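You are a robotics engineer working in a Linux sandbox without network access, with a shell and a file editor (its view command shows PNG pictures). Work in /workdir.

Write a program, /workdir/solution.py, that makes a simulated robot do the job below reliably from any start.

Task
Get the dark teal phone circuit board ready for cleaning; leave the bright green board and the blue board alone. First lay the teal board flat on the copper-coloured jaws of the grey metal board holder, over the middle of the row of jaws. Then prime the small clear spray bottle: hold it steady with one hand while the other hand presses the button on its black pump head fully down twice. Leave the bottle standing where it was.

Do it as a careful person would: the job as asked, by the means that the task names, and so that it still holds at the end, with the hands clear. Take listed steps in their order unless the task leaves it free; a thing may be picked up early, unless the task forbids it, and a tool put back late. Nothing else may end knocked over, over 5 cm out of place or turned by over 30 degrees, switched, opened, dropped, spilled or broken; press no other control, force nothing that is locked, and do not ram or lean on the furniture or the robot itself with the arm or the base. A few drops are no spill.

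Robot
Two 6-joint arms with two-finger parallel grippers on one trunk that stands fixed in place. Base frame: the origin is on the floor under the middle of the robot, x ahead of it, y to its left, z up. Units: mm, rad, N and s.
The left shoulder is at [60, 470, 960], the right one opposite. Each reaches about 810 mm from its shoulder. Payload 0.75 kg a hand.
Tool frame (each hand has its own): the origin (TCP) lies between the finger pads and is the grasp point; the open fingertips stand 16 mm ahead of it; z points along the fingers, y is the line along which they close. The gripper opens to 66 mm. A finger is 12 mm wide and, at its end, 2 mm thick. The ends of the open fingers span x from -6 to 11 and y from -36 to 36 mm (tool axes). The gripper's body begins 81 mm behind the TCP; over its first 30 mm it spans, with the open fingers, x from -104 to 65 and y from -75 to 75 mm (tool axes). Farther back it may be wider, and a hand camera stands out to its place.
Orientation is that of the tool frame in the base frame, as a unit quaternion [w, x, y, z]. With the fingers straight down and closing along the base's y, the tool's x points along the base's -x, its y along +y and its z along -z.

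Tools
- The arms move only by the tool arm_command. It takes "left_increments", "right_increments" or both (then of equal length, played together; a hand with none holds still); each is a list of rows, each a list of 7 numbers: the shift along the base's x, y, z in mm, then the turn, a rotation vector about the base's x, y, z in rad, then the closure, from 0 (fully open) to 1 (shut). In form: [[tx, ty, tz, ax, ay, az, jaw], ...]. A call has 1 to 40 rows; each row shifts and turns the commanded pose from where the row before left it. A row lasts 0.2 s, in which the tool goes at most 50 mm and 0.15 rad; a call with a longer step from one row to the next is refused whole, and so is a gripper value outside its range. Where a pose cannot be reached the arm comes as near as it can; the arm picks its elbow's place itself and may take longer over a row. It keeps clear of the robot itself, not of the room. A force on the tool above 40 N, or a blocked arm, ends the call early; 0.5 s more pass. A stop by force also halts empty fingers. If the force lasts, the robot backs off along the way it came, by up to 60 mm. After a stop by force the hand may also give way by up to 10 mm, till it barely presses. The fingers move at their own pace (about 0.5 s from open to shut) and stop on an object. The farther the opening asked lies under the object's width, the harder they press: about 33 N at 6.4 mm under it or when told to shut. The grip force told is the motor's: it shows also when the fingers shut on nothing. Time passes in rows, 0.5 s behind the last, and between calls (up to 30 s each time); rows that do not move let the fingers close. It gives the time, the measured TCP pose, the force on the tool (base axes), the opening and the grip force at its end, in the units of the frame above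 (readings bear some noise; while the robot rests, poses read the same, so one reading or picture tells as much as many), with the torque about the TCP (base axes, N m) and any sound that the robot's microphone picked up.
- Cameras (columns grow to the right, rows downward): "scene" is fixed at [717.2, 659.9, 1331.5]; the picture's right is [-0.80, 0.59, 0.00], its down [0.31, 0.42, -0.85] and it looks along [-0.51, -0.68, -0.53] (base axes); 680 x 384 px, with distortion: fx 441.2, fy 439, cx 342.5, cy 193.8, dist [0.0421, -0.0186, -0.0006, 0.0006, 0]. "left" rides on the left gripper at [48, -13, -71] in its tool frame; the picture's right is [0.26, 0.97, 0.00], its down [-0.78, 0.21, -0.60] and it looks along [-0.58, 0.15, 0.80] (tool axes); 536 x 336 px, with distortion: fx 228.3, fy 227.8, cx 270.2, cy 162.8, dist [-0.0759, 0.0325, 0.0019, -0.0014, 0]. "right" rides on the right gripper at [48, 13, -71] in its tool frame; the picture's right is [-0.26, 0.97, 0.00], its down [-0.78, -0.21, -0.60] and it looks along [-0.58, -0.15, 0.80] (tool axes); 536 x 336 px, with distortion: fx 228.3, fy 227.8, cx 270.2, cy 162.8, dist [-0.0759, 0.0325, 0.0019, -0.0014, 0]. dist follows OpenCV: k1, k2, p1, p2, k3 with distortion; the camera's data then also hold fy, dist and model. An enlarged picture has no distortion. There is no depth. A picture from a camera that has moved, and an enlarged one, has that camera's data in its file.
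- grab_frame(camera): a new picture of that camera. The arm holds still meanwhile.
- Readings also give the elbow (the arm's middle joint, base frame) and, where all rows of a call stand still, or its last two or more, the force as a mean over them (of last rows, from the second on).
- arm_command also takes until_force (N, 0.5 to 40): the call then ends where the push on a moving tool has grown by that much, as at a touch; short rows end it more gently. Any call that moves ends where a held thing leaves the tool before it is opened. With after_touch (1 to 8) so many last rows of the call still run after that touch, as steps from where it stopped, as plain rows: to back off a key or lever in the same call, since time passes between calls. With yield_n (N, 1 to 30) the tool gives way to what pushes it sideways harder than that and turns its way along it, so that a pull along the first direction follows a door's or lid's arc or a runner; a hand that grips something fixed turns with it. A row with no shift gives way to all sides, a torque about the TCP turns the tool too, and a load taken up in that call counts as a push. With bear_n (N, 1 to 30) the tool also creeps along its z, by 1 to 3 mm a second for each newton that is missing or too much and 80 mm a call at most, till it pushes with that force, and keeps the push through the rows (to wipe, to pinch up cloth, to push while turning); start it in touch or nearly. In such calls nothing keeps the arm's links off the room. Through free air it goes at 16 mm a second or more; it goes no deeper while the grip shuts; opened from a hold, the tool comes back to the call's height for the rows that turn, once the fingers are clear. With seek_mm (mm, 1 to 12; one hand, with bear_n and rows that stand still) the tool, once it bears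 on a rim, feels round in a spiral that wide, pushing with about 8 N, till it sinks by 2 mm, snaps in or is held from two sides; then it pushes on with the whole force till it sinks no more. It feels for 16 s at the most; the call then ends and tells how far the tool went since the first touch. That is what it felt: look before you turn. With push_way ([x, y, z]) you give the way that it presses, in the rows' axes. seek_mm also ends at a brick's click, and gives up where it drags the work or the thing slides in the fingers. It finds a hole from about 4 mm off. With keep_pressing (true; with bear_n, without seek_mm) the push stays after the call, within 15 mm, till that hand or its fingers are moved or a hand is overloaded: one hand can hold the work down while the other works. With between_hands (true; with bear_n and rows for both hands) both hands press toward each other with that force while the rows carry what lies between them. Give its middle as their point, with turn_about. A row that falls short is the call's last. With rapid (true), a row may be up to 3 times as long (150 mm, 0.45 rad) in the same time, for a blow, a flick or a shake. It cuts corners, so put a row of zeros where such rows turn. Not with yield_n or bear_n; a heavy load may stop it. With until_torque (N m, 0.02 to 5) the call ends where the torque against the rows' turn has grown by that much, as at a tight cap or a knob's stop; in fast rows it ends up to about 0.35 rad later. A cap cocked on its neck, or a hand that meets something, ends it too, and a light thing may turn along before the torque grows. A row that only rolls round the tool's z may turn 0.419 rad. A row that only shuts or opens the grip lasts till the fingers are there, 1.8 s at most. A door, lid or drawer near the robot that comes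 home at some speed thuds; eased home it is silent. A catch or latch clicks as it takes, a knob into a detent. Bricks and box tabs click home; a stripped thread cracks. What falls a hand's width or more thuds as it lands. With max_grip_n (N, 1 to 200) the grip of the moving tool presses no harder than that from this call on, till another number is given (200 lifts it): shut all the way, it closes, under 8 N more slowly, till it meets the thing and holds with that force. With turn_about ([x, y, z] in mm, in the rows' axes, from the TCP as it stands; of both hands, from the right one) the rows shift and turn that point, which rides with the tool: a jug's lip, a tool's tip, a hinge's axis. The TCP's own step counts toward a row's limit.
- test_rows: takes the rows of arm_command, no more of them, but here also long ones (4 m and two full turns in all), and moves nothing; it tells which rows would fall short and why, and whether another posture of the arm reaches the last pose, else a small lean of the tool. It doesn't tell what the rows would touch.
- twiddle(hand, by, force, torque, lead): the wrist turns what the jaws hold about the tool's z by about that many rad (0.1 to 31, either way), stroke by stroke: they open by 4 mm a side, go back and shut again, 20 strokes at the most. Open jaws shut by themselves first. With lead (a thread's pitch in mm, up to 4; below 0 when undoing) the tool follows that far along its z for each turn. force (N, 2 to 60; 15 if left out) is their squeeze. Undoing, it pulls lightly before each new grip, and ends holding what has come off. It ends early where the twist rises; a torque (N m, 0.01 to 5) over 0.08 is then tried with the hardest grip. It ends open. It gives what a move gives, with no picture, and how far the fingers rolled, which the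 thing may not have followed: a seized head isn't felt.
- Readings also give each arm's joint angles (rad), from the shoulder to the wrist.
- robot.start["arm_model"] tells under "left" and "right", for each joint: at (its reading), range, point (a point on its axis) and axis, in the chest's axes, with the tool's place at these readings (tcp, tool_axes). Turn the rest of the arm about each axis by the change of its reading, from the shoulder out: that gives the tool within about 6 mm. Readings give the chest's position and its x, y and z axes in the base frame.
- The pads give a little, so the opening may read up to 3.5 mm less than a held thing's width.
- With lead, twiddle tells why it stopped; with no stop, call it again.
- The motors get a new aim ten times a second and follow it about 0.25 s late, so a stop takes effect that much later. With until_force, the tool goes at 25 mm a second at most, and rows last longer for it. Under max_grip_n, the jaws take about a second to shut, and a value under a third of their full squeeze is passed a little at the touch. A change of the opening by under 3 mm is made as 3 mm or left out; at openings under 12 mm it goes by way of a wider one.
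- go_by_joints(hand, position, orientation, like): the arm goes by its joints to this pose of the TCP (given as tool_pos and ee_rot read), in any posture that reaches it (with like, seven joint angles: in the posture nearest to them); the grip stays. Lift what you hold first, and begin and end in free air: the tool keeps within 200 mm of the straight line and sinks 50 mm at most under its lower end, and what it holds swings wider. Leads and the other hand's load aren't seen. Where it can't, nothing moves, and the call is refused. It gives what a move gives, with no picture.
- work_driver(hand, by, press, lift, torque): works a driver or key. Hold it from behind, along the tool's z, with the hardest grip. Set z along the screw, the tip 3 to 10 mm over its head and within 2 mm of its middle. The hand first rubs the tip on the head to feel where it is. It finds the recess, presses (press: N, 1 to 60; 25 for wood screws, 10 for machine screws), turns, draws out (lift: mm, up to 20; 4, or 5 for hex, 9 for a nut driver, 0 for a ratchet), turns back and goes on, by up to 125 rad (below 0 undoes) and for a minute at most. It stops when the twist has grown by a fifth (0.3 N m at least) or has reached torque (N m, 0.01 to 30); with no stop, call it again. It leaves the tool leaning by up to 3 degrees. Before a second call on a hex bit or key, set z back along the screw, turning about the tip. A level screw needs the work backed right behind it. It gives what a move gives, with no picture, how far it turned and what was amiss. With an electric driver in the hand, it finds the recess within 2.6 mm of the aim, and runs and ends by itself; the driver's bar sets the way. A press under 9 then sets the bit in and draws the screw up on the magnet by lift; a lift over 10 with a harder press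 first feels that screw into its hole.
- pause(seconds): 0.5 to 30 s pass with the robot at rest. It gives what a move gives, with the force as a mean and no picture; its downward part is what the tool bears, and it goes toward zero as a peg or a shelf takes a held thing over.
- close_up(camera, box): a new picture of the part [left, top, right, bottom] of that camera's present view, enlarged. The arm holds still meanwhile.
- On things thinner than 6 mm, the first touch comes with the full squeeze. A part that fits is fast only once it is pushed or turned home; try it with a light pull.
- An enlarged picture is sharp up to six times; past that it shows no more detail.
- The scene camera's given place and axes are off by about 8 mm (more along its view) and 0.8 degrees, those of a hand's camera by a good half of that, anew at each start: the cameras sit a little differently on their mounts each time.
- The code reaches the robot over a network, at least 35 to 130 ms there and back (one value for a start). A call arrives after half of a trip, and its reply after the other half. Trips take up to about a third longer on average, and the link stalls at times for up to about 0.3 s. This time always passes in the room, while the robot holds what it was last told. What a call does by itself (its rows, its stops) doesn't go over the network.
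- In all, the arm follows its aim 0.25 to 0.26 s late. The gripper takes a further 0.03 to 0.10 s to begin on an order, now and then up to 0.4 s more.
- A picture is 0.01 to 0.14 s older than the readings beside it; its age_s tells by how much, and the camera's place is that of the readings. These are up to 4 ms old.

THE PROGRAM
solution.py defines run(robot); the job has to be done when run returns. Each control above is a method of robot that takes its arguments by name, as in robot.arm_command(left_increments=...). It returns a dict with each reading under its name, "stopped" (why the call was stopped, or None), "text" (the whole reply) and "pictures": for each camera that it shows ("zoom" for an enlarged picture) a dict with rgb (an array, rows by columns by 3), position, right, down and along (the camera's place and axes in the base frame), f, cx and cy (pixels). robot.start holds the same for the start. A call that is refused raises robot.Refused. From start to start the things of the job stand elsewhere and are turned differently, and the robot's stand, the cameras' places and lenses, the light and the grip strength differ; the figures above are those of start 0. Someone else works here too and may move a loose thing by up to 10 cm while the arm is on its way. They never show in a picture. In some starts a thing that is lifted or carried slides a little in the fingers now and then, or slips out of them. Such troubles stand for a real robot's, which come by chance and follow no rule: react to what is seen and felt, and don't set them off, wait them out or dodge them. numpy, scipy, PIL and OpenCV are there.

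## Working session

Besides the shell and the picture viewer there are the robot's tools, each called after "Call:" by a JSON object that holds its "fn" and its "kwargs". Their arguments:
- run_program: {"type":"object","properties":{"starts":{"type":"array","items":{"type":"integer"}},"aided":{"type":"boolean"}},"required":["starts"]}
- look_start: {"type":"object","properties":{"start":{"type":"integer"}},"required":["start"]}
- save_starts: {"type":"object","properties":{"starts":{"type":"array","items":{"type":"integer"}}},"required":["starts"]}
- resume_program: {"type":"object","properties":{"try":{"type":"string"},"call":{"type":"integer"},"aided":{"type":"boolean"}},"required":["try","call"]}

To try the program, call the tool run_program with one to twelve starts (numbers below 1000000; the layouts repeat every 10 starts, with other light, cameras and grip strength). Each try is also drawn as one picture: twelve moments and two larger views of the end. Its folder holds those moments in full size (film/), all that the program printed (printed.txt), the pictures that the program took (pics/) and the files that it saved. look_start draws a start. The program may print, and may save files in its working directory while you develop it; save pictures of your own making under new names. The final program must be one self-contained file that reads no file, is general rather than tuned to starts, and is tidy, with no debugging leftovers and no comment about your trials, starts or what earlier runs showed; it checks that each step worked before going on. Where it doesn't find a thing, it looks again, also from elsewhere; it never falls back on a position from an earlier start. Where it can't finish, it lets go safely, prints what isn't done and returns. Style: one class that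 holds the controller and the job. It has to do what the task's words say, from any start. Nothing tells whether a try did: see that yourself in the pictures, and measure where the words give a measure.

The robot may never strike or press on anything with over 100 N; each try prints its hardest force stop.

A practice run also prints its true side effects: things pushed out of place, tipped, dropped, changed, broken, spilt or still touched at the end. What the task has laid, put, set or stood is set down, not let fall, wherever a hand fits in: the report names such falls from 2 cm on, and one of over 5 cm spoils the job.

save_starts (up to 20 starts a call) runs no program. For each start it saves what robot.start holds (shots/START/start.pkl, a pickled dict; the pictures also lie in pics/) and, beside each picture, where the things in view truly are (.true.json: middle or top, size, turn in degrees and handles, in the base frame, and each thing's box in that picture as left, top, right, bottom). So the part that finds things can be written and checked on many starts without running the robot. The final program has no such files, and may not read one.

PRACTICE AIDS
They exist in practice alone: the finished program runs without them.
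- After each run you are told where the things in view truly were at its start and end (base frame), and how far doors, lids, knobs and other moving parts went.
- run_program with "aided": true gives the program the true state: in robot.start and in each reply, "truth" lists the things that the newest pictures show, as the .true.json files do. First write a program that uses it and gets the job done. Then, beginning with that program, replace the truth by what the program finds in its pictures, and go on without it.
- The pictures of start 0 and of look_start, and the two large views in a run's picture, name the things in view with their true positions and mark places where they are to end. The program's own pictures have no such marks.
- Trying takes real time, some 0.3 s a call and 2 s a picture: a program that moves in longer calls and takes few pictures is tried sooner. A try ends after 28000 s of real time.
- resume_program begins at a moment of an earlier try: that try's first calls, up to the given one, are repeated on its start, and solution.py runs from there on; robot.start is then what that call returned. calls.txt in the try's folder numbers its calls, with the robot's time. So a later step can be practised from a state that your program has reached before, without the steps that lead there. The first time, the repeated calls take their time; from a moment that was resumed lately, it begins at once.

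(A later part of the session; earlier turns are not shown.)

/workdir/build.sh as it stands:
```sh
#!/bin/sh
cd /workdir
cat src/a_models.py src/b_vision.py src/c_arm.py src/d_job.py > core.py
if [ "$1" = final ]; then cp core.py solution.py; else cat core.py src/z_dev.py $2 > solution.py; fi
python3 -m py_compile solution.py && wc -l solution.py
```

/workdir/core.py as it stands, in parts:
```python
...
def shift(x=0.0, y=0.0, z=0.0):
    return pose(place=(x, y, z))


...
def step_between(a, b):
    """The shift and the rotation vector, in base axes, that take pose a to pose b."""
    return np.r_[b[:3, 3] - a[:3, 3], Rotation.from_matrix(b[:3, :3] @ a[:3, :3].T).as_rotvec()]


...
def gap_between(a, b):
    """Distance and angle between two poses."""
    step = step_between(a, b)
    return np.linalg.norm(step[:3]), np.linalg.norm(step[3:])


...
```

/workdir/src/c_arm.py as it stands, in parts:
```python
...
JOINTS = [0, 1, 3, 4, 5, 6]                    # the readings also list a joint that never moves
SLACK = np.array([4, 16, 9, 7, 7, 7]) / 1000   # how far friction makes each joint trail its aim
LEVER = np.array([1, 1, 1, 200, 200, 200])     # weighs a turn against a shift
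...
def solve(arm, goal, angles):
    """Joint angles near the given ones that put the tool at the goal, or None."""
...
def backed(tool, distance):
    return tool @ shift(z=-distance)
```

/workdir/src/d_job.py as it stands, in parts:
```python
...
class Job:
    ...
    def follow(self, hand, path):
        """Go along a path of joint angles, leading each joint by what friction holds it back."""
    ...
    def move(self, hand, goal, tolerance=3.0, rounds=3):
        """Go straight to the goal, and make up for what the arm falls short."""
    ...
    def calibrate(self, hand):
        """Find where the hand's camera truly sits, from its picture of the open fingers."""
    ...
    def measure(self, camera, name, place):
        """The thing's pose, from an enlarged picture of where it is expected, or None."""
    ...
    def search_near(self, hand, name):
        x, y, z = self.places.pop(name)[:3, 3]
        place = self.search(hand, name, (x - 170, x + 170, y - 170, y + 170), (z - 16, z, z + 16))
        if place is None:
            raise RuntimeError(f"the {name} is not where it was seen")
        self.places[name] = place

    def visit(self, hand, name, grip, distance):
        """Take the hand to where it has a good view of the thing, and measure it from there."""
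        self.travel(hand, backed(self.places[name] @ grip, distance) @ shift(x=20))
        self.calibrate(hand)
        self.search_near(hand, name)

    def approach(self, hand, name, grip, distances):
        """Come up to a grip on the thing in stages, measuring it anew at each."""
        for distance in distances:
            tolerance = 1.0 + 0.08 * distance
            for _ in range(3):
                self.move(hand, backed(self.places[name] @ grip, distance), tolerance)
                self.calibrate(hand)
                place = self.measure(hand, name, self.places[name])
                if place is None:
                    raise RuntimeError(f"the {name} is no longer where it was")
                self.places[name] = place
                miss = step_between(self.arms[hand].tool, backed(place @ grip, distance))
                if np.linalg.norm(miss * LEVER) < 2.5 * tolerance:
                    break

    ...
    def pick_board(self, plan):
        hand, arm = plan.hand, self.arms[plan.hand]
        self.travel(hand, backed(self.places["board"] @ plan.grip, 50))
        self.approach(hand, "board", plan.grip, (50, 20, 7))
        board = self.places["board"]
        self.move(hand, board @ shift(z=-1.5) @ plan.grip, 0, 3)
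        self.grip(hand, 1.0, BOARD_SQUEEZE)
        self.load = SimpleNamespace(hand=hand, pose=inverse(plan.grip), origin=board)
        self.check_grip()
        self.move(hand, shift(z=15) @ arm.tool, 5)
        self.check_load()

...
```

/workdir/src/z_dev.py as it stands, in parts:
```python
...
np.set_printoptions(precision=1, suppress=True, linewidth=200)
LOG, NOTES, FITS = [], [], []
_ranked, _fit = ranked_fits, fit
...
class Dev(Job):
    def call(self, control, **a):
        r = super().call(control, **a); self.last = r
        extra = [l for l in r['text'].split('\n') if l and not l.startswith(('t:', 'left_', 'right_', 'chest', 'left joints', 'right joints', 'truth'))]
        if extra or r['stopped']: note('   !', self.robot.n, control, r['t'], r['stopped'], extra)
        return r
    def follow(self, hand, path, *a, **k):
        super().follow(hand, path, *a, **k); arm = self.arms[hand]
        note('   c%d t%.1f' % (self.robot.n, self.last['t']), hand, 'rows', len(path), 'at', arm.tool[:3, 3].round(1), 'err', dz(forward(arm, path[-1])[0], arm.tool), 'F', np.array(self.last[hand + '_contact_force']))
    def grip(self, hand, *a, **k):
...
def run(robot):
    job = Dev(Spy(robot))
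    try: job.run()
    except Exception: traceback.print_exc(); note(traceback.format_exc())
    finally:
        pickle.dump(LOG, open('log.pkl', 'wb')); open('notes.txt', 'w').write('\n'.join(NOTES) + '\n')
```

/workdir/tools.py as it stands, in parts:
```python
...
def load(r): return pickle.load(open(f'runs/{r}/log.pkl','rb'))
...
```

View /workdir/pics/a.png

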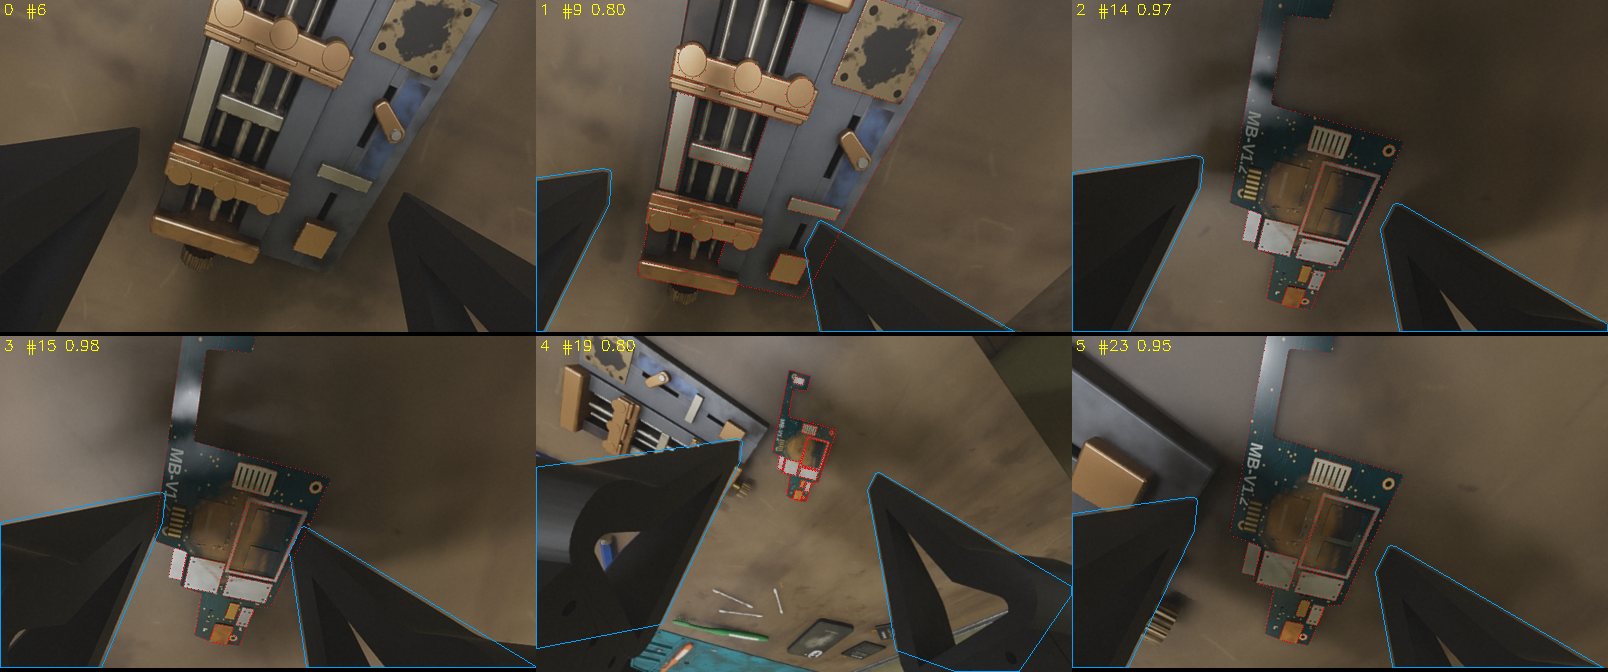

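```bash
cd /workdir && python3 - <<'E'
p='src/z_dev.py'; s=open(p).read()
s=s.replace("LOG, NOTES, FITS = [], [], []","LOG, NOTES, MOVES = [], [], []")
s=s.replace("        super().follow(hand, path, *a, **k); arm = self.arms[hand]\n","""        arm = self.arms[hand]; w0 = arm.wind.copy(); t0 = getattr(self, 'last', {'t': 0})['t']
        super().follow(hand, path, *a, **k)
        MOVES.append(dict(hand=hand, path=path, w0=w0, w1=arm.wind.copy(), end=solve(arm, arm.tool, arm.angles), t0=t0, t=self.last['t'], call=self.robot.n, slack=SLACK))
""")
s=s.replace("pickle.dump(LOG, open('log.pkl', 'wb'));","pickle.dump(LOG, open('log.pkl', 'wb')); pickle.dump(MOVES, open('moves.pkl', 'wb'));")
s=s.replace("not l.startswith(('t:',","not l.startswith(('stops so far', 'stopped in', 't:',")
open(p,'w').write(s)
p='src/c_arm.py'; s=open(p).read()
s=s.replace("[4, 16, 9, 7, 7, 7]","[4, 16, 9, 1, 1, 1]")
open(p,'w').write(s)
p='src/d_job.py'; s=open(p).read()
s=s.replace('''                place = self.measure(hand, name, self.places[name])
                if place is None:
                    raise RuntimeError(f"the {name} is no longer where it was")
                self.places[name] = place
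                miss = step_between(self.arms[hand].tool, backed(place @ grip, distance))
''','''                before, place = self.places[name], self.measure(hand, name, self.places[name])
                place = self.places[name] = self.search_near(hand, name) if place is None else place
                if gap_between(before, place)[0] > 8 + 0.4 * distance:
                    raise RuntimeError(f"the {name} has moved")
                miss = step_between(self.arms[hand].tool, backed(place @ grip, distance))
''')
s=s.replace('''            raise RuntimeError(f"the {name} is not where it was seen")
        self.places[name] = place
''','''            raise RuntimeError(f"the {name} is not where it was seen")
        return place
''')
s=s.replace('''        self.calibrate(hand)
        self.search_near(hand, name)
''','''        self.calibrate(hand)
        self.places[name] = self.search_near(hand, name)
''')
s=s.replace('''        self.move(hand, board @ shift(z=-1.5) @ plan.grip, 0, 3)
''','''        self.move(hand, board @ shift(z=-2.5) @ plan.grip, 0, 2)
        board = self.measure(hand, "board", board)
''')
open(p,'w').write(s)
E
./build.sh
```

```text
904 solution.py
```

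Call:
{"fn": "run_program", "kwargs": {"starts": [0,2,3,9]}}

```text
start 0: the program ran to its end; ended at 66 s after 53 calls; force stops 0; side effects: none; picture: runs/009_start0/film.png
truly, at the start (base frame, mm): phone mainboard middle [354.0, 294.0, 742.0], turned 97.0 degrees; board holder jaws top [521.0, 100.0, 760.0], turned -90.0 degrees; small spray bottle middle [480.0, -50.0, 792.0], turned -90.0 degrees; spray button middle [480.0, -50.0, 865.0], slid to -0.0 (shut 0.0, open 4.0); spray pump head middle [480.0, -50.0, 800.0], turned -90.0 degrees; chip clamp slider middle [473.0, 146.0, 757.0], slid to 0.0 (shut 0.0, open 20.0); chip clamp lever middle [469.0, 83.0, 757.0], turned to 0.0 degrees (shut 0.0, open 80.0); left holder jaw middle [521.0, 129.0, 757.0], slid to 0.0 (shut -4.0, open 16.0); circuit board holder middle [501.0, 100.0, 752.0], turned -90.0 degrees; holder screw knob middle [521.0, 143.0, 751.0], turned to 0.0 degrees (shut -480.0, open 1920.0); right holder jaw middle [521.0, 71.0, 757.0], slid to -0.0 (shut -4.0, open 16.0)
truly, at the end (base frame, mm): phone mainboard middle [503.0, 73.0, 766.0], turned 91.0 degrees; board holder jaws top [524.0, 101.0, 760.0], turned -89.0 degrees; small spray bottle middle [480.0, -50.0, 792.0], turned -90.0 degrees; spray button middle [480.0, -50.0, 865.0], slid to -0.0 (shut 0.0, open 4.0); right holder jaw middle [525.0, 72.0, 757.0], slid to 0.0 (shut -4.0, open 16.0); chip clamp lever middle [473.0, 83.0, 757.0], turned to 0.0 degrees (shut 0.0, open 80.0); circuit board holder middle [504.0, 100.0, 752.0], turned -89.0 degrees; left holder jaw middle [524.0, 130.0, 757.0], slid to 0.0 (shut -4.0, open 16.0); chip clamp slider middle [475.0, 145.0, 757.0], slid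 to 0.0 (shut 0.0, open 20.0); holder screw knob middle [523.0, 144.0, 751.0], turned to 0.0 degrees (shut -480.0, open 1920.0); spray pump head middle [480.0, -50.0, 800.0], turned -90.0 degrees; flat precision screwdriver middle [756.0, 94.0, 746.0], turned 14.0 degrees; microfibre cloth middle [703.0, -52.0, 743.0], its own corners [[605.0, 41.0, 743.0], [609.0, -145.0, 743.0], [795.0, -142.0, 743.0], [791.0, 44.0, 743.0]], 100% lying open; cross precision screwdriver middle [771.0, 140.0, 746.0], turned -6.0 degrees; phone mainboard middle [635.0, -266.0, 746.0], turned -89.0 degrees; board tray middle [665.0, -265.0, 747.0], turned -88.0 degrees
truly, parts that move: spray button slides from 0 (shut) to 4 (open) mm: -0 at the start, -0 to -0 on the way, -0 at the end; chip clamp slider slides from 0 (shut) to 20 (open) mm: 0 at the start, 0 to 0 on the way, 0 at the end; chip clamp lever turns from 0 (shut) to 80 (open) degrees: 0 at the start, 0 to 0 on the way, 0 at the end; left holder jaw slides from -4 (shut) to 16 (open) mm: 0 at the start, 0 to 0 on the way, 0 at the end; holder screw knob turns from -480 (shut) to 1920 (open) degrees: 0 at the start, 0 to 0 on the way, 0 at the end; right holder jaw slides from -4 (shut) to 16 (open) mm: -0 at the start, -0 to -0 on the way, 0 at the end
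Starting this step again: the left hand cannot reach [503.  62. 862.]
Starting this step again: the board is not where it was seen

start 2: the program ran to its end; ended at 96 s after 71 calls; force stops 0; side effects: none; picture: runs/009_start2/film.png
truly, at the start (base frame, mm): phone mainboard middle [523.0, 337.0, 742.0], turned 141.0 degrees; board holder jaws top [521.0, 50.0, 760.0], turned -90.0 degrees; small spray bottle middle [480.0, -100.0, 792.0], turned -90.0 degrees; spray button middle [480.0, -100.0, 865.0], slid to -0.0 (shut 0.0, open 4.0); spray pump head middle [480.0, -100.0, 800.0], turned -90.0 degrees; chip clamp slider middle [473.0, 95.0, 757.0], slid to 0.0 (shut 0.0, open 20.0); holder screw knob middle [521.0, 93.0, 751.0], turned to 0.0 degrees (shut -480.0, open 1920.0); chip clamp lever middle [469.0, 33.0, 757.0], turned to 0.0 degrees (shut 0.0, open 80.0); left holder jaw middle [521.0, 79.0, 757.0], slid to 0.0 (shut -4.0, open 16.0); circuit board holder middle [501.0, 50.0, 752.0], turned -90.0 degrees; right holder jaw middle [521.0, 21.0, 757.0], slid to -0.0 (shut -4.0, open 16.0); cotton swab middle [688.0, 279.0, 742.0], turned -138.0 degrees
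truly, at the end (base frame, mm): phone mainboard middle [508.0, 251.0, 742.0], turned 120.0 degrees; board holder jaws top [521.0, 50.0, 760.0], turned -90.0 degrees; small spray bottle middle [480.0, -100.0, 792.0], turned -90.0 degrees; spray button middle [480.0, -100.0, 865.0], slid to -0.0 (shut 0.0, open 4.0); chip clamp slider middle [473.0, 95.0, 757.0], slid to 0.0 (shut 0.0, open 20.0); holder screw knob middle [521.0, 93.0, 751.0], turned to 0.0 degrees (shut -480.0, open 1920.0); left holder jaw middle [521.0, 79.0, 757.0], slid to 0.0 (shut -4.0, open 16.0); cotton swab middle [688.0, 279.0, 742.0], turned -138.0 degrees; circuit board holder middle [501.0, 50.0, 752.0], turned -90.0 degrees; chip clamp lever middle [469.0, 33.0, 757.0], turned to 0.0 degrees (shut 0.0, open 80.0); right holder jaw middle [521.0, 21.0, 757.0], slid to -0.0 (shut -4.0, open 16.0); cotton swab middle [726.0, 218.0, 742.0], turned -96.0 degrees; spray pump head middle [480.0, -100.0, 800.0], turned -90.0 degrees; cross precision screwdriver middle [771.0, 90.0, 746.0], turned -6.0 degrees; higher capacity phone battery middle [638.0, 520.0, 742.0], turned -121.0 degrees; flat precision screwdriver middle [756.0, 44.0, 746.0], turned 14.0 degrees
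truly, parts that move: spray button slides from 0 (shut) to 4 (open) mm: -0 at the start, -0 to -0 on the way, -0 at the end; chip clamp slider slides from 0 (shut) to 20 (open) mm: 0 at the start, 0 to 0 on the way, 0 at the end; holder screw knob turns from -480 (shut) to 1920 (open) degrees: 0 at the start, 0 to 0 on the way, 0 at the end; chip clamp lever turns from 0 (shut) to 80 (open) degrees: 0 at the start, 0 to 0 on the way, 0 at the end; left holder jaw slides from -4 (shut) to 16 (open) mm: 0 at the start, 0 to 0 on the way, 0 at the end; right holder jaw slides from -4 (shut) to 16 (open) mm: -0 at the start, -0 to -0 on the way, -0 at the end
Starting this step again: the board has moved
Starting this step again: the left arm was stopped: stopped in row 10 (left hand): the held thing left the tool; the commanded pose is now the measured one
Starting this step again: the left arm was stopped: stopped in row 13 (left hand): the held thing left the tool; the commanded pose is now the measured one

start 3: the program ran to its end; ended at 59 s after 44 calls; force stops 0; side effects: none; picture: runs/009_start3/film.png
truly, at the start (base frame, mm): phone mainboard middle [275.0, 228.0, 742.0], turned -24.0 degrees; board holder jaws top [421.0, 50.0, 760.0], turned -90.0 degrees; small spray bottle middle [380.0, -100.0, 792.0], turned -90.0 degrees; spray button middle [380.0, -100.0, 865.0], slid to -0.0 (shut 0.0, open 4.0); spray pump head middle [380.0, -100.0, 800.0], turned -90.0 degrees; chip clamp slider middle [373.0, 95.0, 757.0], slid to 0.0 (shut 0.0, open 20.0); chip clamp lever middle [369.0, 33.0, 757.0], turned to 0.0 degrees (shut 0.0, open 80.0); left holder jaw middle [421.0, 79.0, 757.0], slid to 0.0 (shut -4.0, open 16.0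); circuit board holder middle [401.0, 50.0, 752.0], turned -90.0 degrees; holder screw knob middle [421.0, 93.0, 751.0], turned to 0.0 degrees (shut -480.0, open 1920.0); right holder jaw middle [421.0, 21.0, 757.0], slid to -0.0 (shut -4.0, open 16.0)
truly, at the end (base frame, mm): phone mainboard middle [420.0, 51.0, 766.0], turned 90.0 degrees; board holder jaws top [421.0, 49.0, 760.0], turned -90.0 degrees; small spray bottle middle [380.0, -100.0, 792.0], turned -90.0 degrees; spray button middle [380.0, -100.0, 865.0], slid to -0.0 (shut 0.0, open 4.0); left holder jaw middle [422.0, 78.0, 757.0], slid to -0.0 (shut -4.0, open 16.0); right holder jaw middle [421.0, 20.0, 757.0], slid to -0.0 (shut -4.0, open 16.0); circuit board holder middle [401.0, 49.0, 752.0], turned -90.0 degrees; holder screw knob middle [421.0, 92.0, 751.0], turned to -0.0 degrees (shut -480.0, open 1920.0); chip clamp lever middle [369.0, 32.0, 757.0], turned to 0.0 degrees (shut 0.0, open 80.0); chip clamp slider middle [373.0, 95.0, 757.0], slid to -0.0 (shut 0.0, open 20.0); spray pump head middle [380.0, -100.0, 800.0], turned -90.0 degrees; flat precision screwdriver middle [656.0, 44.0, 746.0], turned 14.0 degrees; cross precision screwdriver middle [671.0, 90.0, 746.0], turned -6.0 degrees; microfibre cloth middle [603.0, -102.0, 743.0], its own corners [[505.0, -9.0, 743.0], [509.0, -195.0, 743.0], [695.0, -192.0, 743.0], [691.0, -7.0, 743.0]], 100% lying open; cotton swab middle [626.0, 218.0, 742.0], turned -96.0 degrees; cotton swab middle [588.0, 279.0, 742.0], turned -138.0 degrees
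truly, parts that move: spray button slides from 0 (shut) to 4 (open) mm: -0 at the start, -0 to -0 on the way, -0 at the end; chip clamp slider slides from 0 (shut) to 20 (open) mm: 0 at the start, 0 to 0 on the way, -0 at the end; chip clamp lever turns from 0 (shut) to 80 (open) degrees: 0 at the start, 0 to 0 on the way, 0 at the end; left holder jaw slides from -4 (shut) to 16 (open) mm: 0 at the start, 0 to 0 on the way, -0 at the end; holder screw knob turns from -480 (shut) to 1920 (open) degrees: 0 at the start, 0 to 0 on the way, -0 at the end; right holder jaw slides from -4 (shut) to 16 (open) mm: -0 at the start, -0 to -0 on the way, -0 at the end

start 9: the program ran to its end; ended at 105 s after 76 calls; force stops 1, the hardest at 40 N; side effects: none; picture: runs/009_start9/film.png
truly, at the start (base frame, mm): phone mainboard middle [512.0, 283.0, 742.0], turned -22.0 degrees; board holder jaws top [471.0, 50.0, 760.0], turned -90.0 degrees; small spray bottle middle [430.0, -100.0, 792.0], turned -90.0 degrees; spray button middle [430.0, -100.0, 865.0], slid to -0.0 (shut 0.0, open 4.0); spray pump head middle [430.0, -100.0, 800.0], turned -90.0 degrees; chip clamp slider middle [423.0, 96.0, 757.0], slid to 0.0 (shut 0.0, open 20.0); chip clamp lever middle [419.0, 33.0, 757.0], turned to 0.0 degrees (shut 0.0, open 80.0); left holder jaw middle [471.0, 79.0, 757.0], slid to 0.0 (shut -4.0, open 16.0); holder screw knob middle [471.0, 93.0, 751.0], turned to 0.0 degrees (shut -480.0, open 1920.0); circuit board holder middle [451.0, 50.0, 752.0], turned -90.0 degrees; right holder jaw middle [471.0, 21.0, 757.0], slid to -0.0 (shut -4.0, open 16.0)
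truly, at the end (base frame, mm): phone mainboard middle [474.0, 49.0, 766.0], turned -90.0 degrees; board holder jaws top [471.0, 50.0, 760.0], turned -90.0 degrees; small spray bottle middle [430.0, -100.0, 792.0], turned -90.0 degrees; spray button middle [430.0, -100.0, 865.0], slid to -0.0 (shut 0.0, open 4.0); chip clamp slider middle [423.0, 95.0, 757.0], slid to 0.0 (shut 0.0, open 20.0); chip clamp lever middle [419.0, 33.0, 757.0], turned to 0.0 degrees (shut 0.0, open 80.0); left holder jaw middle [471.0, 79.0, 757.0], slid to 0.0 (shut -4.0, open 16.0); right holder jaw middle [471.0, 21.0, 757.0], slid to 0.0 (shut -4.0, open 16.0); circuit board holder middle [451.0, 50.0, 752.0], turned -90.0 degrees; holder screw knob middle [471.0, 93.0, 751.0], turned to 0.0 degrees (shut -480.0, open 1920.0); spray pump head middle [430.0, -100.0, 800.0], turned -90.0 degrees; flat precision screwdriver middle [706.0, 44.0, 746.0], turned 14.0 degrees; cross precision screwdriver middle [721.0, 90.0, 746.0], turned -6.0 degrees; microfibre cloth middle [653.0, -102.0, 743.0], its own corners [[555.0, -9.0, 743.0], [559.0, -195.0, 743.0], [745.0, -192.0, 743.0], [741.0, -6.0, 743.0]], 100% lying open; cotton swab middle [676.0, 218.0, 742.0], turned -96.0 degrees; cotton swab middle [638.0, 280.0, 742.0], turned -138.0 degrees
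truly, parts that move: spray button slides from 0 (shut) to 4 (open) mm: -0 at the start, -0 to -0 on the way, -0 at the end; chip clamp slider slides from 0 (shut) to 20 (open) mm: 0 at the start, 0 to 0 on the way, 0 at the end; chip clamp lever turns from 0 (shut) to 80 (open) degrees: 0 at the start, 0 to 0 on the way, 0 at the end; left holder jaw slides from -4 (shut) to 16 (open) mm: 0 at the start, 0 to 0 on the way, 0 at the end; holder screw knob turns from -480 (shut) to 1920 (open) degrees: 0 at the start, 0 to 0 on the way, 0 at the end; right holder jaw slides from -4 (shut) to 16 (open) mm: -0 at the start, -0 to -0 on the way, 0 at the end
Starting this step again: the board has moved
Starting this step again: the left arm was stopped: stopped in row 4 (left hand): the force on the tool passed its limit at 40 N (the readings are from after the stop); the commanded pose is now the measured one
Starting this step again: the left hand cannot reach [468.  28. 880.]
```

```bash
cd /workdir && for s in 0 2; do echo == $s; cat runs/009_start$s/notes.txt | cut -c1-170 | grep -v "scene"; done
```

```text
== 0
 plan left lean 0.0 toolx -1.0 end -1.0
 RECOVER RuntimeError: the left hand cannot reach [503.  62. 862.]
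 grip c8 left (0.0,) w 65.9 0.0 at [465.5  93.8 927.3]
 grip c9 right (0.0,) w 65.9 0.1 at [ 277.4  -85.5 1052.3]
 plan left lean 0.0 toolx -1.0 end -1.0
   c11 t14.8 left rows 8 at [338.5 262.6 851.2] err [-1.7  3.2  0.1]/[-0.2 -0.   0.3] F [ 2.2 -1.6  6.4]
 calib #6 left match 0.79 [0.8 5.2 2.1]/[-0.4  0.1  0.2]
  #7 left board n 24 match 0.82 shown 1.00 [349.3 300.6 740.8]/[ 1.6 -0.1 99.9] d [0.65, 0.65, 0.41, 0.34, 0.33]
  #8 left board n 13 match 0.96 shown 1.00 [349.1 301.  740.4]/[  2.1   0.6 100. ] d [-0.2  0.4 -0.4]/[-0.1  0.7  0.1]
 plan left lean 0.0 toolx -1.0 end -1.0
   c15 t19.1 left rows 7 at [349.2 301.9 806.7] err [-1.3 -1.6  0.2]/[-0.1  0.2  0.1] F [-0.1 -1.2  5.4]
  #9 left board n 13 match 0.03 shown 0.91 [351.  300.  743.2]/[-1.4 -4.8 98.8] d [ 1.9 -1.   2.8]/[ 1.6 -5.4 -1.2]
  #10 left board n 24 match 0.23 shown 0.56 [285.2 223.3 716.1]/[-2.3  1.6  3.2] d [0.16, 0.15, 0.12, 0.1, 0.08]
 RECOVER RuntimeError: the board is not where it was seen
 grip c18 left (0.0,) w 65.9 0.1 at [349.2 301.9 806.7]
   c19 t23.4 left rows 7 at [355.1 298.7 867.8] err [ 3.9 -2.5  1.1]/[-0.4 -0.6 -0.1] F [ -1.2   1.6 -10.7]
 grip c20 right (0.0,) w 65.9 0.0 at [ 277.4  -85.5 1052.4]
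 plan left lean 0.0 toolx -1.0 end -1.0
   c23 t28.4 left rows 8 at [356.9 297.7 933.4] err [ 1.8 -1.  -1.6]/[-0.   0.2 -0.2] F [ -1.1  -0.3 -10. ]
   c25 t31.7 left rows 8 at [371.  169.7 850.9] err [-3.4  1.5 -0.1]/[ 0.3  0.4 -0. ] F [ 2.7 -1.3  6.4]
  #13 left board n 24 match 0.79 shown 1.00 [384.2 211.  740.6]/[  1.3  -0.3 100.9] d [0.63, 0.63, 0.39, 0.25, 0.24]
  #14 left board n 13 match 0.95 shown 1.00 [384.1 211.2 740.5]/[  2.2   0.6 101.1] d [-0.1  0.2 -0. ]/[-0.1  1.2  0.1]
 plan left lean 0.0 toolx -1.0 end -1.0
   c28 t35.5 left rows 7 at [386.2 213.7 808.7] err [ 0.6 -0.   2.2]/[-0.1 -0.3  0.4] F [ 2.2 -2.7  5.4]
  #15 left board n 13 match 0.98 shown 0.90 [387.2 209.5 740.5]/[  2.4   0.8 101.2] d [ 3.  -1.7 -0. ]/[0.  0.2 0.2]
   c30 t37.5 left rows 5 at [387.6 212.7 776.7] err [-0.2  0.3  0.2]/[-0.3 -0.2  0.1] F [-12.3   7.1   5. ]
  #16 left board n 13 match 0.97 shown 0.91 [388.2 209.1 740.8]/[  2.3   0.6 101.3] d [ 1.  -0.4  0.3]/[ 0.1 -0.2  0. ]
   c32 t39.1 left rows 3 at [388.5 211.4 764.4] err [ 0.2 -0.8  0.6]/[-0.2  0.2 -0.1] F [-11.1   9.1   5. ]
  #17 left board n 13 match 0.96 shown 0.91 [388.4 209.  740.7]/[  2.4   0.5 101.2] d [ 0.3 -0.1 -0.1]/[ 0.1 -0.1 -0. ]
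   c34 t40.7 left rows 3 at [388.2 212.3 756.2] err [0.  0.1 1.9]/[-0.2 -0.3 -0.1] F [ 7.1 -3.6 14.1]
   c35 t41.9 left rows 3 at [388.3 212.1 756.1] err [ 0.1 -0.1  1.8]/[-0.   0.  -0.1] F [-17.1  15.   12.5]
  #18 left board n 13 match 0.95 shown 0.91 [389.  209.3 740.8]/[  2.5   0.6 101.3] d [0.6 0.3 0.1]/[0.  0.1 0. ]
 grip c37 left (1.0, 20.0) w 49.1 19.0 at [390.3 210.6 756.2]
   c38 t45.7 left rows 4 at [390.  210.3 765.9] err [-0.3 -0.3 -5.3]/[-0.1  0.1  0.2] F [  1.6  -2.1 -10. ]
   c39 t46.9 left rows 3 at [389.5 210.8 770.7] err [-0.8  0.2 -0.5]/[0.1 0.2 0.2] F [  0.9   0.3 -10.2]
  #19 left board n 13 match 0.96 shown 0.86 [389.5 208.8 755.1]/[  2.6   0.6 101.5] d [-0.1  1.1  0.5]/[-0.2  0.1  0.2]
 load w 49.1 tips in board [ -0.3 -25.   -0.7  -0.1  25.   -0.9] lean 0.1
   c41 t48.9 left rows 5 at [388.6 211.  797.2] err [-0.4 -0.3 -0.8]/[-0.1  0.1 -0.2] F [-0.1 -0.3 -9.6]
   c42 t52.7 left rows 16 at [502.2  83.1 787.6] err [-1.   2.3 -2.1]/[ 0.2 -0.1  0. ] F [-24.   22.6   2.2]
   c43 t53.9 left rows 3 at [504.1  80.  789. ] err [ 0.9 -0.8 -0.7]/[ 0.1 -0.2 -0.1] F [-26.5  23.2   1.5]
  #20 left board n 13 match 0.95 shown 0.87 [504.3  77.9 773.7]/[-0.6 -0.5 89.7] d [ 0.1  0.2 -0.1]/[-0.2 -0.   0.1]
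 load w 49.1 tips in board [ -0.3 -25.   -0.8  -0.1  25.   -1. ] lean 0.1
   c45 t55.5 left rows 3 at [501.6  80.9 780.3] err [-1.6  0.1  3.1]/[0.1 0.4 0. ] F [ 8.7 -6.8  9.4]
   c46 t56.8 left rows 3 at [503.1  79.4 780.1] err [-0.1 -1.4  2.9]/[-0.  -0.2 -0.1] F [ 7.7 -7.  14.6]
   c47 t57.9 left rows 3 at [503.9  79.2 779.1] err [ 0.7 -1.6  1.9]/[-0.3 -0.2 -0.2] F [ 7.7 -8.6 12.3]
  #21 left board n 13 match 0.93 shown 0.86 [503.7  77.1 764.7]/[ 1.5 -0.  89.4] d [-0.4  0.2  0.7]/[ 1.3  1.6 -0.2]
 load w 48.9 tips in board [ -0.3 -25.1  -0.9  -0.3  24.9  -2.4] lean -1.1
   c49 t59.6 left rows 3 at [504.4  79.1 778.9] err [ 1.4 -1.9  9.5]/[-0.5 -0.2 -0. ] F [ 17.2 -18.7   9.4]
   c50 t60.7 left rows 3 at [505.4  79.1 777. ] err [ 2.5 -1.9  7.6]/[-1.  -0.7  0.2] F [ 11.5 -13.4  23.5]
 grip c51 left (0.0,) w 65.3 0.1 at [504.6  78.3 776.3]
   c52 t64.1 left rows 7 at [497.6  87.2 804.9] err [ -3.9   6.9 -31.3]/[1.9 1.9 0. ] F [ 0.8 -1.8 -8. ]
   c53 t65.7 left rows 5 at [503.5  79.1 839.5] err [ 2.1 -1.2  3.3]/[-0.1 -0.4  0. ] F [ 27.4 -24.1  -1.3]
== 2
 plan left lean -15.0 toolx -1.0 end -1.0
   c8 t9.6 left rows 6 at [515.2  61.9 867.7] err [ -3.7   2.5 -10.9]/[ 0.8  0.9 -0. ] F [ 30.3 -24.2   0.6]
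   c9 t10.8 left rows 3 at [521.9  57.5 883.4] err [ 3.  -1.9  4.8]/[-0.7 -0.6  0.3] F [ 22.7 -18.3   0.3]
 calib #6 left match 1.00 [ 1.7  3.  -1.7]/[-0.1  0.1 -0.2]
  #7 left holder n 24 match 0.80 shown 1.00 [518.7  55.  739.9]/[ -1.    1.1 -93.6] d [0.64, 0.64, 0.39, 0.34, 0.33]
  #8 left holder n 13 match 0.86 shown 1.00 [518.3  55.6 739.3]/[ -2.1   1.5 -93.2] d [-0.4  0.6 -0.6]/[-0.4  1.   0.3]
   c13 t15.0 left rows 8 at [518.2  76.1 819.6] err [-4.3  2.1  2.2]/[0.1 0.3 0. ] F [ 4.  -3.3  4.4]
   c14 t16.2 left rows 3 at [523.3  73.3 818.9] err [ 0.9 -0.7  1.5]/[-0.3 -0.  -0.1] F [-29.3  19.1   0.5]
  #9 left holder n 13 match 0.85 shown 0.84 [519.8  55.  742.3]/[ -1.9   0.2 -93.1] d [ 1.4 -0.6  3. ]/[-0.7 -0.9  0.2]
 plan left lean -15.0 toolx -1.0 end -1.0
   c16 t20.6 left rows 12 at [492.1  99.5 929.8] err [ 3.1 -3.1 -5.2]/[ 0.3  0.4 -0.2] F [ 24.7 -17.9   0.3]
   c18 t24.3 left rows 7 at [511.5 343.8 864.6] err [-1.5 -0.1  1.8]/[-0.3 -0.2  0.6] F [ 4.5 -2.1  5.6]
  #10 left board n 24 match 0.94 shown 1.00 [520.2 338.5 740.6]/[  1.6   2.2 138.5] d [0.75, 0.75, 0.75, 0.28, 0.24]
  #11 left board n 13 match 0.99 shown 1.00 [520.  338.5 740.5]/[  1.4   2.  138.6] d [-0.2 -0.  -0. ]/[ 0.  -0.2  0. ]
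 plan left lean -15.0 toolx -1.0 end -1.0
   c21 t28.3 left rows 7 at [504.8 353.7 804.8] err [-1.6  0.4 -0.3]/[-0.1 -0.  -0.1] F [ 4.  -1.8  5.1]
  #12 left board n 13 match 0.07 shown 0.93 [521.7 349.  736.6]/[  3.1   0.5 139.7] d [ 1.8 10.6 -3.9]/[1.6 0.8 1.1]
  #13 left board n 24 match 0.88 shown 0.91 [489.5 403.1 740.3]/[  1.6   0.7 138.3] d [0.69, 0.69, 0.44, 0.28, 0.27]
  #14 left board n 13 match 0.94 shown 0.92 [489.3 403.  740.5]/[  1.3   1.7 138.2] d [-0.2 -0.1  0.2]/[-0.8  0.1 -0. ]
 RECOVER RuntimeError: the board has moved
 grip c25 left (0.0,) w 66.1 0.1 at [504.8 353.7 804.8]
   c26 t33.2 left rows 7 at [494.6 365.7 860.8] err [-0.1  0.5 -2. ]/[ 0.1  0.6 -0.3] F [ 0.6 -1.9 -7.9]
 grip c27 right (0.0,) w 66.1 0.1 at [ 276.   -89.5 1069.4]
 plan left lean -15.0 toolx -1.0 end -1.0
   c28 t37.0 left rows 6 at [482.2 413.3 862. ] err [ 0.6 -0.8  3.5]/[-0.3 -0.2  0.1] F [15.9 -1.7 -2.6]
  #15 left board n 24 match 0.94 shown 1.00 [486.7 398.5 741.6]/[  0.7   3.5 138. ] d [0.75, 0.75, 0.74, 0.28, 0.27]
  #16 left board n 13 match 0.98 shown 1.00 [486.4 398.5 741.6]/[  0.5   2.3 138. ] d [-0.3 -0.1 -0. ]/[ 0.8 -0.6  0. ]
 plan left lean -15.0 toolx -1.0 end -1.0
   c31 t40.9 left rows 7 at [471.8 414.6 805. ] err [-0.5  0.7 -0.9]/[-0.4 -0.  -0.2] F [ 5.  -0.7  6.6]
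  #17 left board n 13 match 0.97 shown 0.91 [488.  400.4 741.6]/[  0.4   2.3 138.3] d [1.5 1.9 0. ]/[-0.  -0.   0.3]
   c33 t43.0 left rows 5 at [479.3 407.9 778.9] err [ 0.3 -1.9  2. ]/[ 0.   0.  -0.2] F [-12.4   2.2   6.3]
   c34 t44.2 left rows 3 at [477.4 410.6 776.8] err [-1.6  0.8 -0.1]/[-0.   0.1  0.3] F [ 5.  -0.9  4.9]
  #18 left board n 13 match 0.98 shown 0.91 [488.7 401.6 741.5]/[  0.6   2.1 138.4] d [ 0.7  1.2 -0.1]/[0.2 0.1 0.1]
   c36 t46.1 left rows 4 at [482.1 407.9 763.6] err [ 0.  -0.4 -0.7]/[-0.1  0.1 -0.2] F [-12.7   0.8   5.1]
  #19 left board n 13 match 0.99 shown 0.92 [489.  402.1 741.3]/[  0.7   1.9 138.5] d [ 0.3  0.5 -0.2]/[0.1 0.  0. ]
   c38 t47.8 left rows 3 at [483.6 407.5 756.7] err [0.  0.1 1.8]/[-0.1 -0.  -0.2] F [-16.6   1.6  10.1]
   c39 t49.0 left rows 3 at [484.1 407.5 756.6] err [0.5 0.1 1.7]/[-0.2 -0.1 -0.1] F [-18.1   1.8  14.7]
  #20 left board n 13 match 0.98 shown 0.92 [489.4 402.2 741.1]/[  0.7   1.9 138.5] d [ 0.4  0.1 -0.2]/[0. 0. 0.]
 grip c41 left (1.0, 20.0) w 49.0 18.1 at [486.7 407.4 756.5]
   c42 t52.6 left rows 4 at [485.1 407.5 766.8] err [-1.6  0.1 -4.7]/[ 0.2  0.5 -0.5] F [ 4.7 -0.4 -8.7]
   c43 t53.9 left rows 3 at [484.6 407.4 771. ] err [-2.1 -0.  -0.5]/[0.1 0.4 0.4] F [13.7 -1.3 -9.2]
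  #21 left board n 13 match 0.96 shown 0.88 [489.5 403.  756.2]/[  0.5   1.9 139.2] d [-0.5  1.   1.2]/[ 0.2 -0.   0.3]
 load w 49.0 tips in board [ -0.4 -24.9   0.4  -0.2  25.1   0.4] lean -15.2
   c45 t55.9 left rows 5 at [487.  406.8 798.2] err [ 2.2  0.1 -0. ]/[-0.2 -0.2  0.1] F [-3.6  0.7 -9.4]
   ! 46 arm_command 59.4 stopped in row 10 (left hand): the held thing left the tool; the commanded pose is now the measured one []
 RECOVER RuntimeError: the left arm was stopped: stopped in row 10 (left hand): the held thing left the tool; the commanded pose is now the measured one
 grip c47 left (0.0,) w 65.5 0.1 at [493.4 335.6 800. ]
   c48 t63.4 left rows 7 at [483.5 350.5 853.3] err [-1.4  0.9 -4.4]/[ 0.4  0.7 -0.1] F [ 2.1 -1.8 -8.8]
 grip c49 right (0.0,) w 66.1 0.1 at [ 276.   -89.5 1069.4]
 plan left lean -15.0 toolx -1.0 end -1.0
   c50 t67.6 left rows 8 at [482.4 413.6 875.4] err [ 1.8 -1.1  1.4]/[ 0.  -0.3  0. ] F [14.9 -1.4 -5.3]
  #22 left board n 24 match 0.83 shown 0.92 [491.7 348.8 743.3]/[  1.    3.1 131.9] d [0.66, 0.65, 0.64, 0.64, 0.28]
  #23 left board n 13 match 0.95 shown 0.93 [491.4 348.7 743. ]/[  0.3   1.7 132.1] d [-0.3 -0.1 -0.3]/[ 0.8 -1.   0.2]
 plan left lean -15.0 toolx -1.0 end -1.0
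   c53 t71.9 left rows 9 at [477.1 365.2 809.8] err [-1.3  0.   2.6]/[-0.4  0.2  0.2] F [3.4 0.5 5.8]
  #24 left board n 13 match 0.98 shown 0.91 [494.6 351.4 741.2]/[  0.8   2.4 132.4] d [ 3.2  2.8 -1.8]/[-0.3  0.6  0.3]
   c55 t74.0 left rows 5 at [486.5 361.5 775.4] err [-0.3 -0.3 -1.1]/[ 0.1  0.2 -0.3] F [-13.2   2.8   5.8]
  #25 left board n 13 match 0.98 shown 0.92 [495.8 352.8 741.6]/[  0.8   2.  132.5] d [1.2 1.3 0.4]/[ 0.3 -0.1  0.1]
   c57 t75.7 left rows 3 at [488.9 360.6 764. ] err [-1.1  0.4 -0.4]/[-0.2  0.  -0.4] F [-13.    3.1   6.3]
   c58 t76.9 left rows 3 at [490.7 360.  764.6] err [ 0.7 -0.1  0.2]/[ 0.1 -0.2  0.2] F [-11.4   2.6   5.5]
  #26 left board n 13 match 0.97 shown 0.93 [495.9 353.4 741.3]/[  0.8   1.9 132.6] d [ 0.1  0.6 -0.3]/[ 0.1 -0.   0. ]
   c60 t78.6 left rows 3 at [490.4 359.  756.7] err [-0.7 -0.2  1.8]/[-0.2  0.  -0.1] F [-16.4   3.5   8.1]
   c61 t79.8 left rows 3 at [490.9 359.  756.6] err [-0.2 -0.2  1.7]/[-0.2  0.  -0. ] F [-18.7   4.1  11.2]
  #27 left board n 13 match 0.98 shown 0.92 [496.7 353.6 741.3]/[  0.9   1.8 132.6] d [ 0.7  0.2 -0. ]/[ 0. -0.  0.]
 grip c63 left (1.0, 20.0) w 49.0 16.5 at [492.1 358.8 756.5]
   c64 t83.5 left rows 4 at [491.3 358.8 766.6] err [-0.8 -0.  -4.9]/[ 0.2  0.3 -0. ] F [ 4.5  0.5 -9.7]
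   c65 t84.7 left rows 3 at [490.5 360.  770.6] err [-1.6  1.2 -0.9]/[0.  0.6 0.2] F [  6.7  -1.7 -10. ]
  #28 left board n 13 match 0.97 shown 0.88 [495.  354.7 755.4]/[  1.4   2.2 132.7] d [-0.2  0.6  0.9]/[0.1 0.1 0.1]
 load w 49.0 tips in board [  0.4 -24.9   0.5   0.5  25.1   0.3] lean -15.1
   c67 t86.8 left rows 5 at [493.9 358.4 798.8] err [ 1.8 -0.6  0.3]/[-0.3 -0.2 -0.3] F [-4.   1.6 -9.8]
   ! 68 arm_command 90.8 stopped in row 13 (left hand): the held thing left the tool; the commanded pose is now the measured one []
 RECOVER RuntimeError: the left arm was stopped: stopped in row 13 (left hand): the held thing left the tool; the commanded pose is now the measured one
 grip c69 left (0.0,) w 65.8 0.2 at [505.3 236.1 798.9]
   c70 t94.4 left rows 7 at [500.6 252.8 851.2] err [ 0.5  1.2 -5.4]/[ 0.3  0.3 -0.3] F [13.2 -5.3 -5.7]
 grip c71 right (0.0,) w 66.1 0.1 at [ 276.   -89.5 1069.4]
```

```bash
cd /workdir && cat > ana_mv.py <<'E'
import sys,pickle,numpy as np
np.set_printoptions(precision=0,suppress=True,linewidth=200)
for r in sys.argv[1:]:
    M=pickle.load(open(f'runs/{r}/moves.pkl','rb')); print(r)
    R=[[[] for _ in range(6)] for _ in range(2)]
    for m in M:
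        if m['end'] is None: continue
        want=m['path'][-1]-m['path'][0]; err=m['end']-m['path'][-1]
        for j in range(6):
            if abs(want[j])>0.002 and abs(want).max()<0.25:
                flip=abs(m['w1'][j]-m['w0'][j])
                if flip>1.8: R[1][j].append(err[j]*np.sign(want[j])*1e3)
                if flip<0.2: R[0][j].append(err[j]*np.sign(want[j])*1e3)
    for k,n in enumerate(('same','flip')):
        print(' ',n,' | '.join('%d: %.1f+-%.1f'%(len(x),np.median(x),np.std(x)) if x else '-' for x in R[k]))
E
python3 ana_mv.py 009_start0 009_start2 009_start3 009_start9
```

```text
009_start0
  same 2: -0.9+-3.3 | 14: -3.5+-4.2 | 9: 3.4+-8.3 | 5: -2.0+-2.6 | 15: 0.7+-7.0 | 5: 0.5+-1.5
  flip 1: 0.1+-0.0 | 5: -12.1+-18.7 | 7: 0.5+-8.8 | 4: -3.9+-2.7 | 5: -6.5+-7.0 | 3: -7.3+-2.5
009_start2
  same 10: 0.4+-2.3 | 17: -3.0+-3.5 | 8: 0.1+-4.5 | 12: 2.9+-5.0 | 15: -0.2+-4.2 | 13: 3.3+-8.1
  flip 5: 0.3+-2.7 | 7: -9.5+-7.8 | 7: 6.8+-13.9 | 13: -2.2+-5.5 | 8: -1.6+-7.4 | 11: -3.5+-5.9
009_start3
  same 4: -0.6+-1.3 | 14: -4.2+-2.8 | - | 6: 1.0+-2.3 | 10: -0.7+-4.1 | 5: 3.8+-2.2
  flip 10: 2.6+-2.7 | 4: -13.5+-4.5 | 9: 8.9+-10.9 | 5: -4.5+-2.7 | 6: 1.2+-7.1 | 9: -4.8+-6.4
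009_start9
  same 2: 0.9+-2.3 | 24: -4.1+-5.0 | 9: 1.2+-8.9 | 6: -0.7+-3.3 | 16: 0.5+-7.2 | 12: 0.6+-3.3
  flip 17: 3.6+-1.8 | 8: -7.4+-10.8 | 21: 7.9+-8.7 | 7: 1.2+-2.2 | 13: 0.7+-6.5 | 8: -3.4+-3.2
```

```bash
cd /workdir && tail -22 runs/009_start9/notes.txt | cut -c1-150; grep -n -B6 -A2 "40 N" runs/009_start9/notes.txt | cut -c1-150 | head -12; echo; tail -9 runs/009_start3/notes.txt | cut -c1-150; python3 - <<'E'
import pickle,re,numpy as np
R=[]
for s in (0,2,3,9):
    M={m['call']:m for m in pickle.load(open(f'runs/009_start{s}/moves.pkl','rb'))}
    for l in open(f'runs/009_start{s}/notes.txt'):
        m=re.match(r'\s+c(\d+) .* F \[(.*)\]',l)
        if m: R.append((M[int(m[1])]['path'][-1][2],np.linalg.norm([float(x) for x in m[2].split()])))
R=np.array(R)
for a in np.arange(0.3,2,0.1):
    k=(R[:,0]>a)&(R[:,0]<a+0.1)
    if k.any(): print(round(a,1),k.sum(),R[k,1].max().round())
E
```

```text
 load w 49.0 tips in board [  0.6 -24.9  -0.8   1.   25.1  -0.8] lean -0.7
   c60 t74.2 left rows 5 at [591.8 311.2 800.1] err [ 5.2 -1.3  2.1]/[-0.4 -0.7 -0.1] F [-1.3  0.2 -9.6]
   c61 t81.0 left rows 31 at [470.9  43.7 804.6] err [ 0.2 -0.1  7.3]/[-0.7  0.8  0. ] F [-22.3  23.8   2. ]
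   c62 t82.3 left rows 3 at [469.6  45.3 797.3] err [-1.1  1.5 -0.1]/[ 0.2  0.4 -0.1] F [ 4.9 -4.7  5.9]
  #25 left board n 13 match 0.94 shown 0.84 [470.   48.6 782.5]/[  2.3  -1.3 -87.9] d [ 0.1 -0.4  0.2]/[-0.1 -0.3 -0. ]
 load w 49.0 tips in board [  0.4 -24.9  -0.7   0.9  25.1  -0.8] lean -0.7
   c64 t84.0 left rows 3 at [471.8  43.5 785.2] err [ 0.6 -0.6  0.2]/[ 0.2  0.1 -0.1] F [-20.6  21.9   3. ]
  #26 left board n 13 match 0.94 shown 0.84 [472.   46.9 770.4]/[  2.3  -1.3 -88. ] d [-0.2 -0.2  0.4]/[-0.1 -0.1 -0.1]
 load w 49.0 tips in board [  0.5 -24.9  -0.8   0.9  25.1  -0.9] lean -0.6
   c66 t86.3 left rows 3 at [471.3  44.7 779.2] err [-0.2  0.6  1.2]/[ 0.1 -0.  -0.1] F [ 13.4 -14.8   9.4]
   c67 t87.7 left rows 3 at [473.   43.1 779. ] err [ 1.5 -1.   1. ]/[-0.5 -0.4  0.1] F [ 6.7 -6.4  7.2]
 grip c68 left (0.0,) w 66.0 0.0 at [472.9  42.5 778.1]
   c69 t91.2 left rows 7 at [469.1  44.2 825.2] err [ -0.9   2.2 -12.8]/[1.1 1.  0.1] F [-0.2  2.7 -8.7]
   ! 70 arm_command 93.1 stopped in row 4 (left hand): the force on the tool passed its limit at 40 N (the readings are from after the stop); the comm
 RECOVER RuntimeError: the left arm was stopped: stopped in row 4 (left hand): the force on the tool passed its limit at 40 N (the readings are from a
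 grip c71 left (0.0,) w 66.0 0.1 at [468.9  41.8 837.2]
 grip c72 right (0.0,) w 66.0 0.1 at [ 275.5  -94.3 1069.8]
 plan left lean 0.0 toolx 1.0 end 1.0
   c73 t99.1 left rows 11 at [439.4  71.7 928.7] err [ 1.6 -2.6 -6.3]/[0.4 0.4 0.1] F [ 21.7 -23.9   0. ]
 RECOVER RuntimeError: the left hand cannot reach [468.  28. 880.]
 grip c75 left (0.0,) w 66.0 0.0 at [436.9  62.9 927.9]
 grip c76 right (0.0,) w 66.0 0.0 at [ 275.5  -94.3 1069.8]
71-  #26 left board n 13 match 0.94 shown 0.84 [472.   46.9 770.4]/[  2.3  -1.3 -88. ] d [-0.2 -0.2  0.4]/[-0.1 -0.1 -0.1]
72- load w 49.0 tips in board [  0.5 -24.9  -0.8   0.9  25.1  -0.9] lean -0.6
73-   c66 t86.3 left rows 3 at [471.3  44.7 779.2] err [-0.2  0.6  1.2]/[ 0.1 -0.  -0.1] F [ 13.4 -14.8   9.4]
74-   c67 t87.7 left rows 3 at [473.   43.1 779. ] err [ 1.5 -1.   1. ]/[-0.5 -0.4  0.1] F [ 6.7 -6.4  7.2]
75- grip c68 left (0.0,) w 66.0 0.0 at [472.9  42.5 778.1]
76-   c69 t91.2 left rows 7 at [469.1  44.2 825.2] err [ -0.9   2.2 -12.8]/[1.1 1.  0.1] F [-0.2  2.7 -8.7]
77:   ! 70 arm_command 93.1 stopped in row 4 (left hand): the force on the tool passed its limit at 40 N (the readings are from after the stop); the c
78: RECOVER RuntimeError: the left arm was stopped: stopped in row 4 (left hand): the force on the tool passed its limit at 40 N (the readings are fro
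79- grip c71 left (0.0,) w 66.0 0.1 at [468.9  41.8 837.2]
80- grip c72 right (0.0,) w 66.0 0.1 at [ 275.5  -94.3 1069.8]

   c37 t50.2 left rows 4 at [419.3  69.3 778.8] err [-2.2  5.3 -2. ]/[0.1 0.2 0. ] F [ 7.8 -9.3  1.7]
   c38 t51.3 left rows 3 at [422.9  59.3 787.9] err [ 1.4 -4.7  7.1]/[-0.5 -0.6 -0. ] F [-17.   18.8   1.4]
   c39 t52.5 left rows 3 at [421.7  67.  779.4] err [ 0.2  3.  -1.5]/[ 0.1  0.2 -0. ] F [ 4.5 -5.7  4. ]
  #18 left board n 13 match 0.93 shown 0.86 [421.2  63.5 763.9]/[ 3.7 -1.9 87.1] d [-0.1 -0.3 -0. ]/[0.1 0.1 0. ]
 load w 49.0 tips in board [  0.1 -24.9  -0.2   0.6  25.1  -0.7] lean -4.9
   c41 t54.0 left rows 3 at [421.8  66.1 777.7] err [0.5 1.6 3.8]/[0.  0.3 0. ] F [-7.6 13.1  9.7]
   c42 t55.2 left rows 3 at [422.2  64.  777.5] err [ 0.9 -0.5  3.7]/[-0.1 -0.4 -0. ] F [-4.1  8.8 12.3]
 grip c43 left (0.0,) w 66.1 0.1 at [418.   61.5 770.1]
   c44 t58.5 left rows 7 at [421.8  62.3 824.9] err [ 3.6 -0.6 -5.2]/[-0.1  0.2 -0. ] F [-2.4  3.3 -9.5]
0.5 1 32.0
0.6 15 39.0
0.7 4 37.0
0.8 5 32.0
0.9 1 31.0
1.0 19 24.0
1.1 10 27.0
1.2 1 23.0
1.3 2 9.0
1.4 5 17.0
1.5 1 15.0
1.6 1 7.0
1.7 10 26.0
1.8 12 22.0
1.9 11 23.0
```

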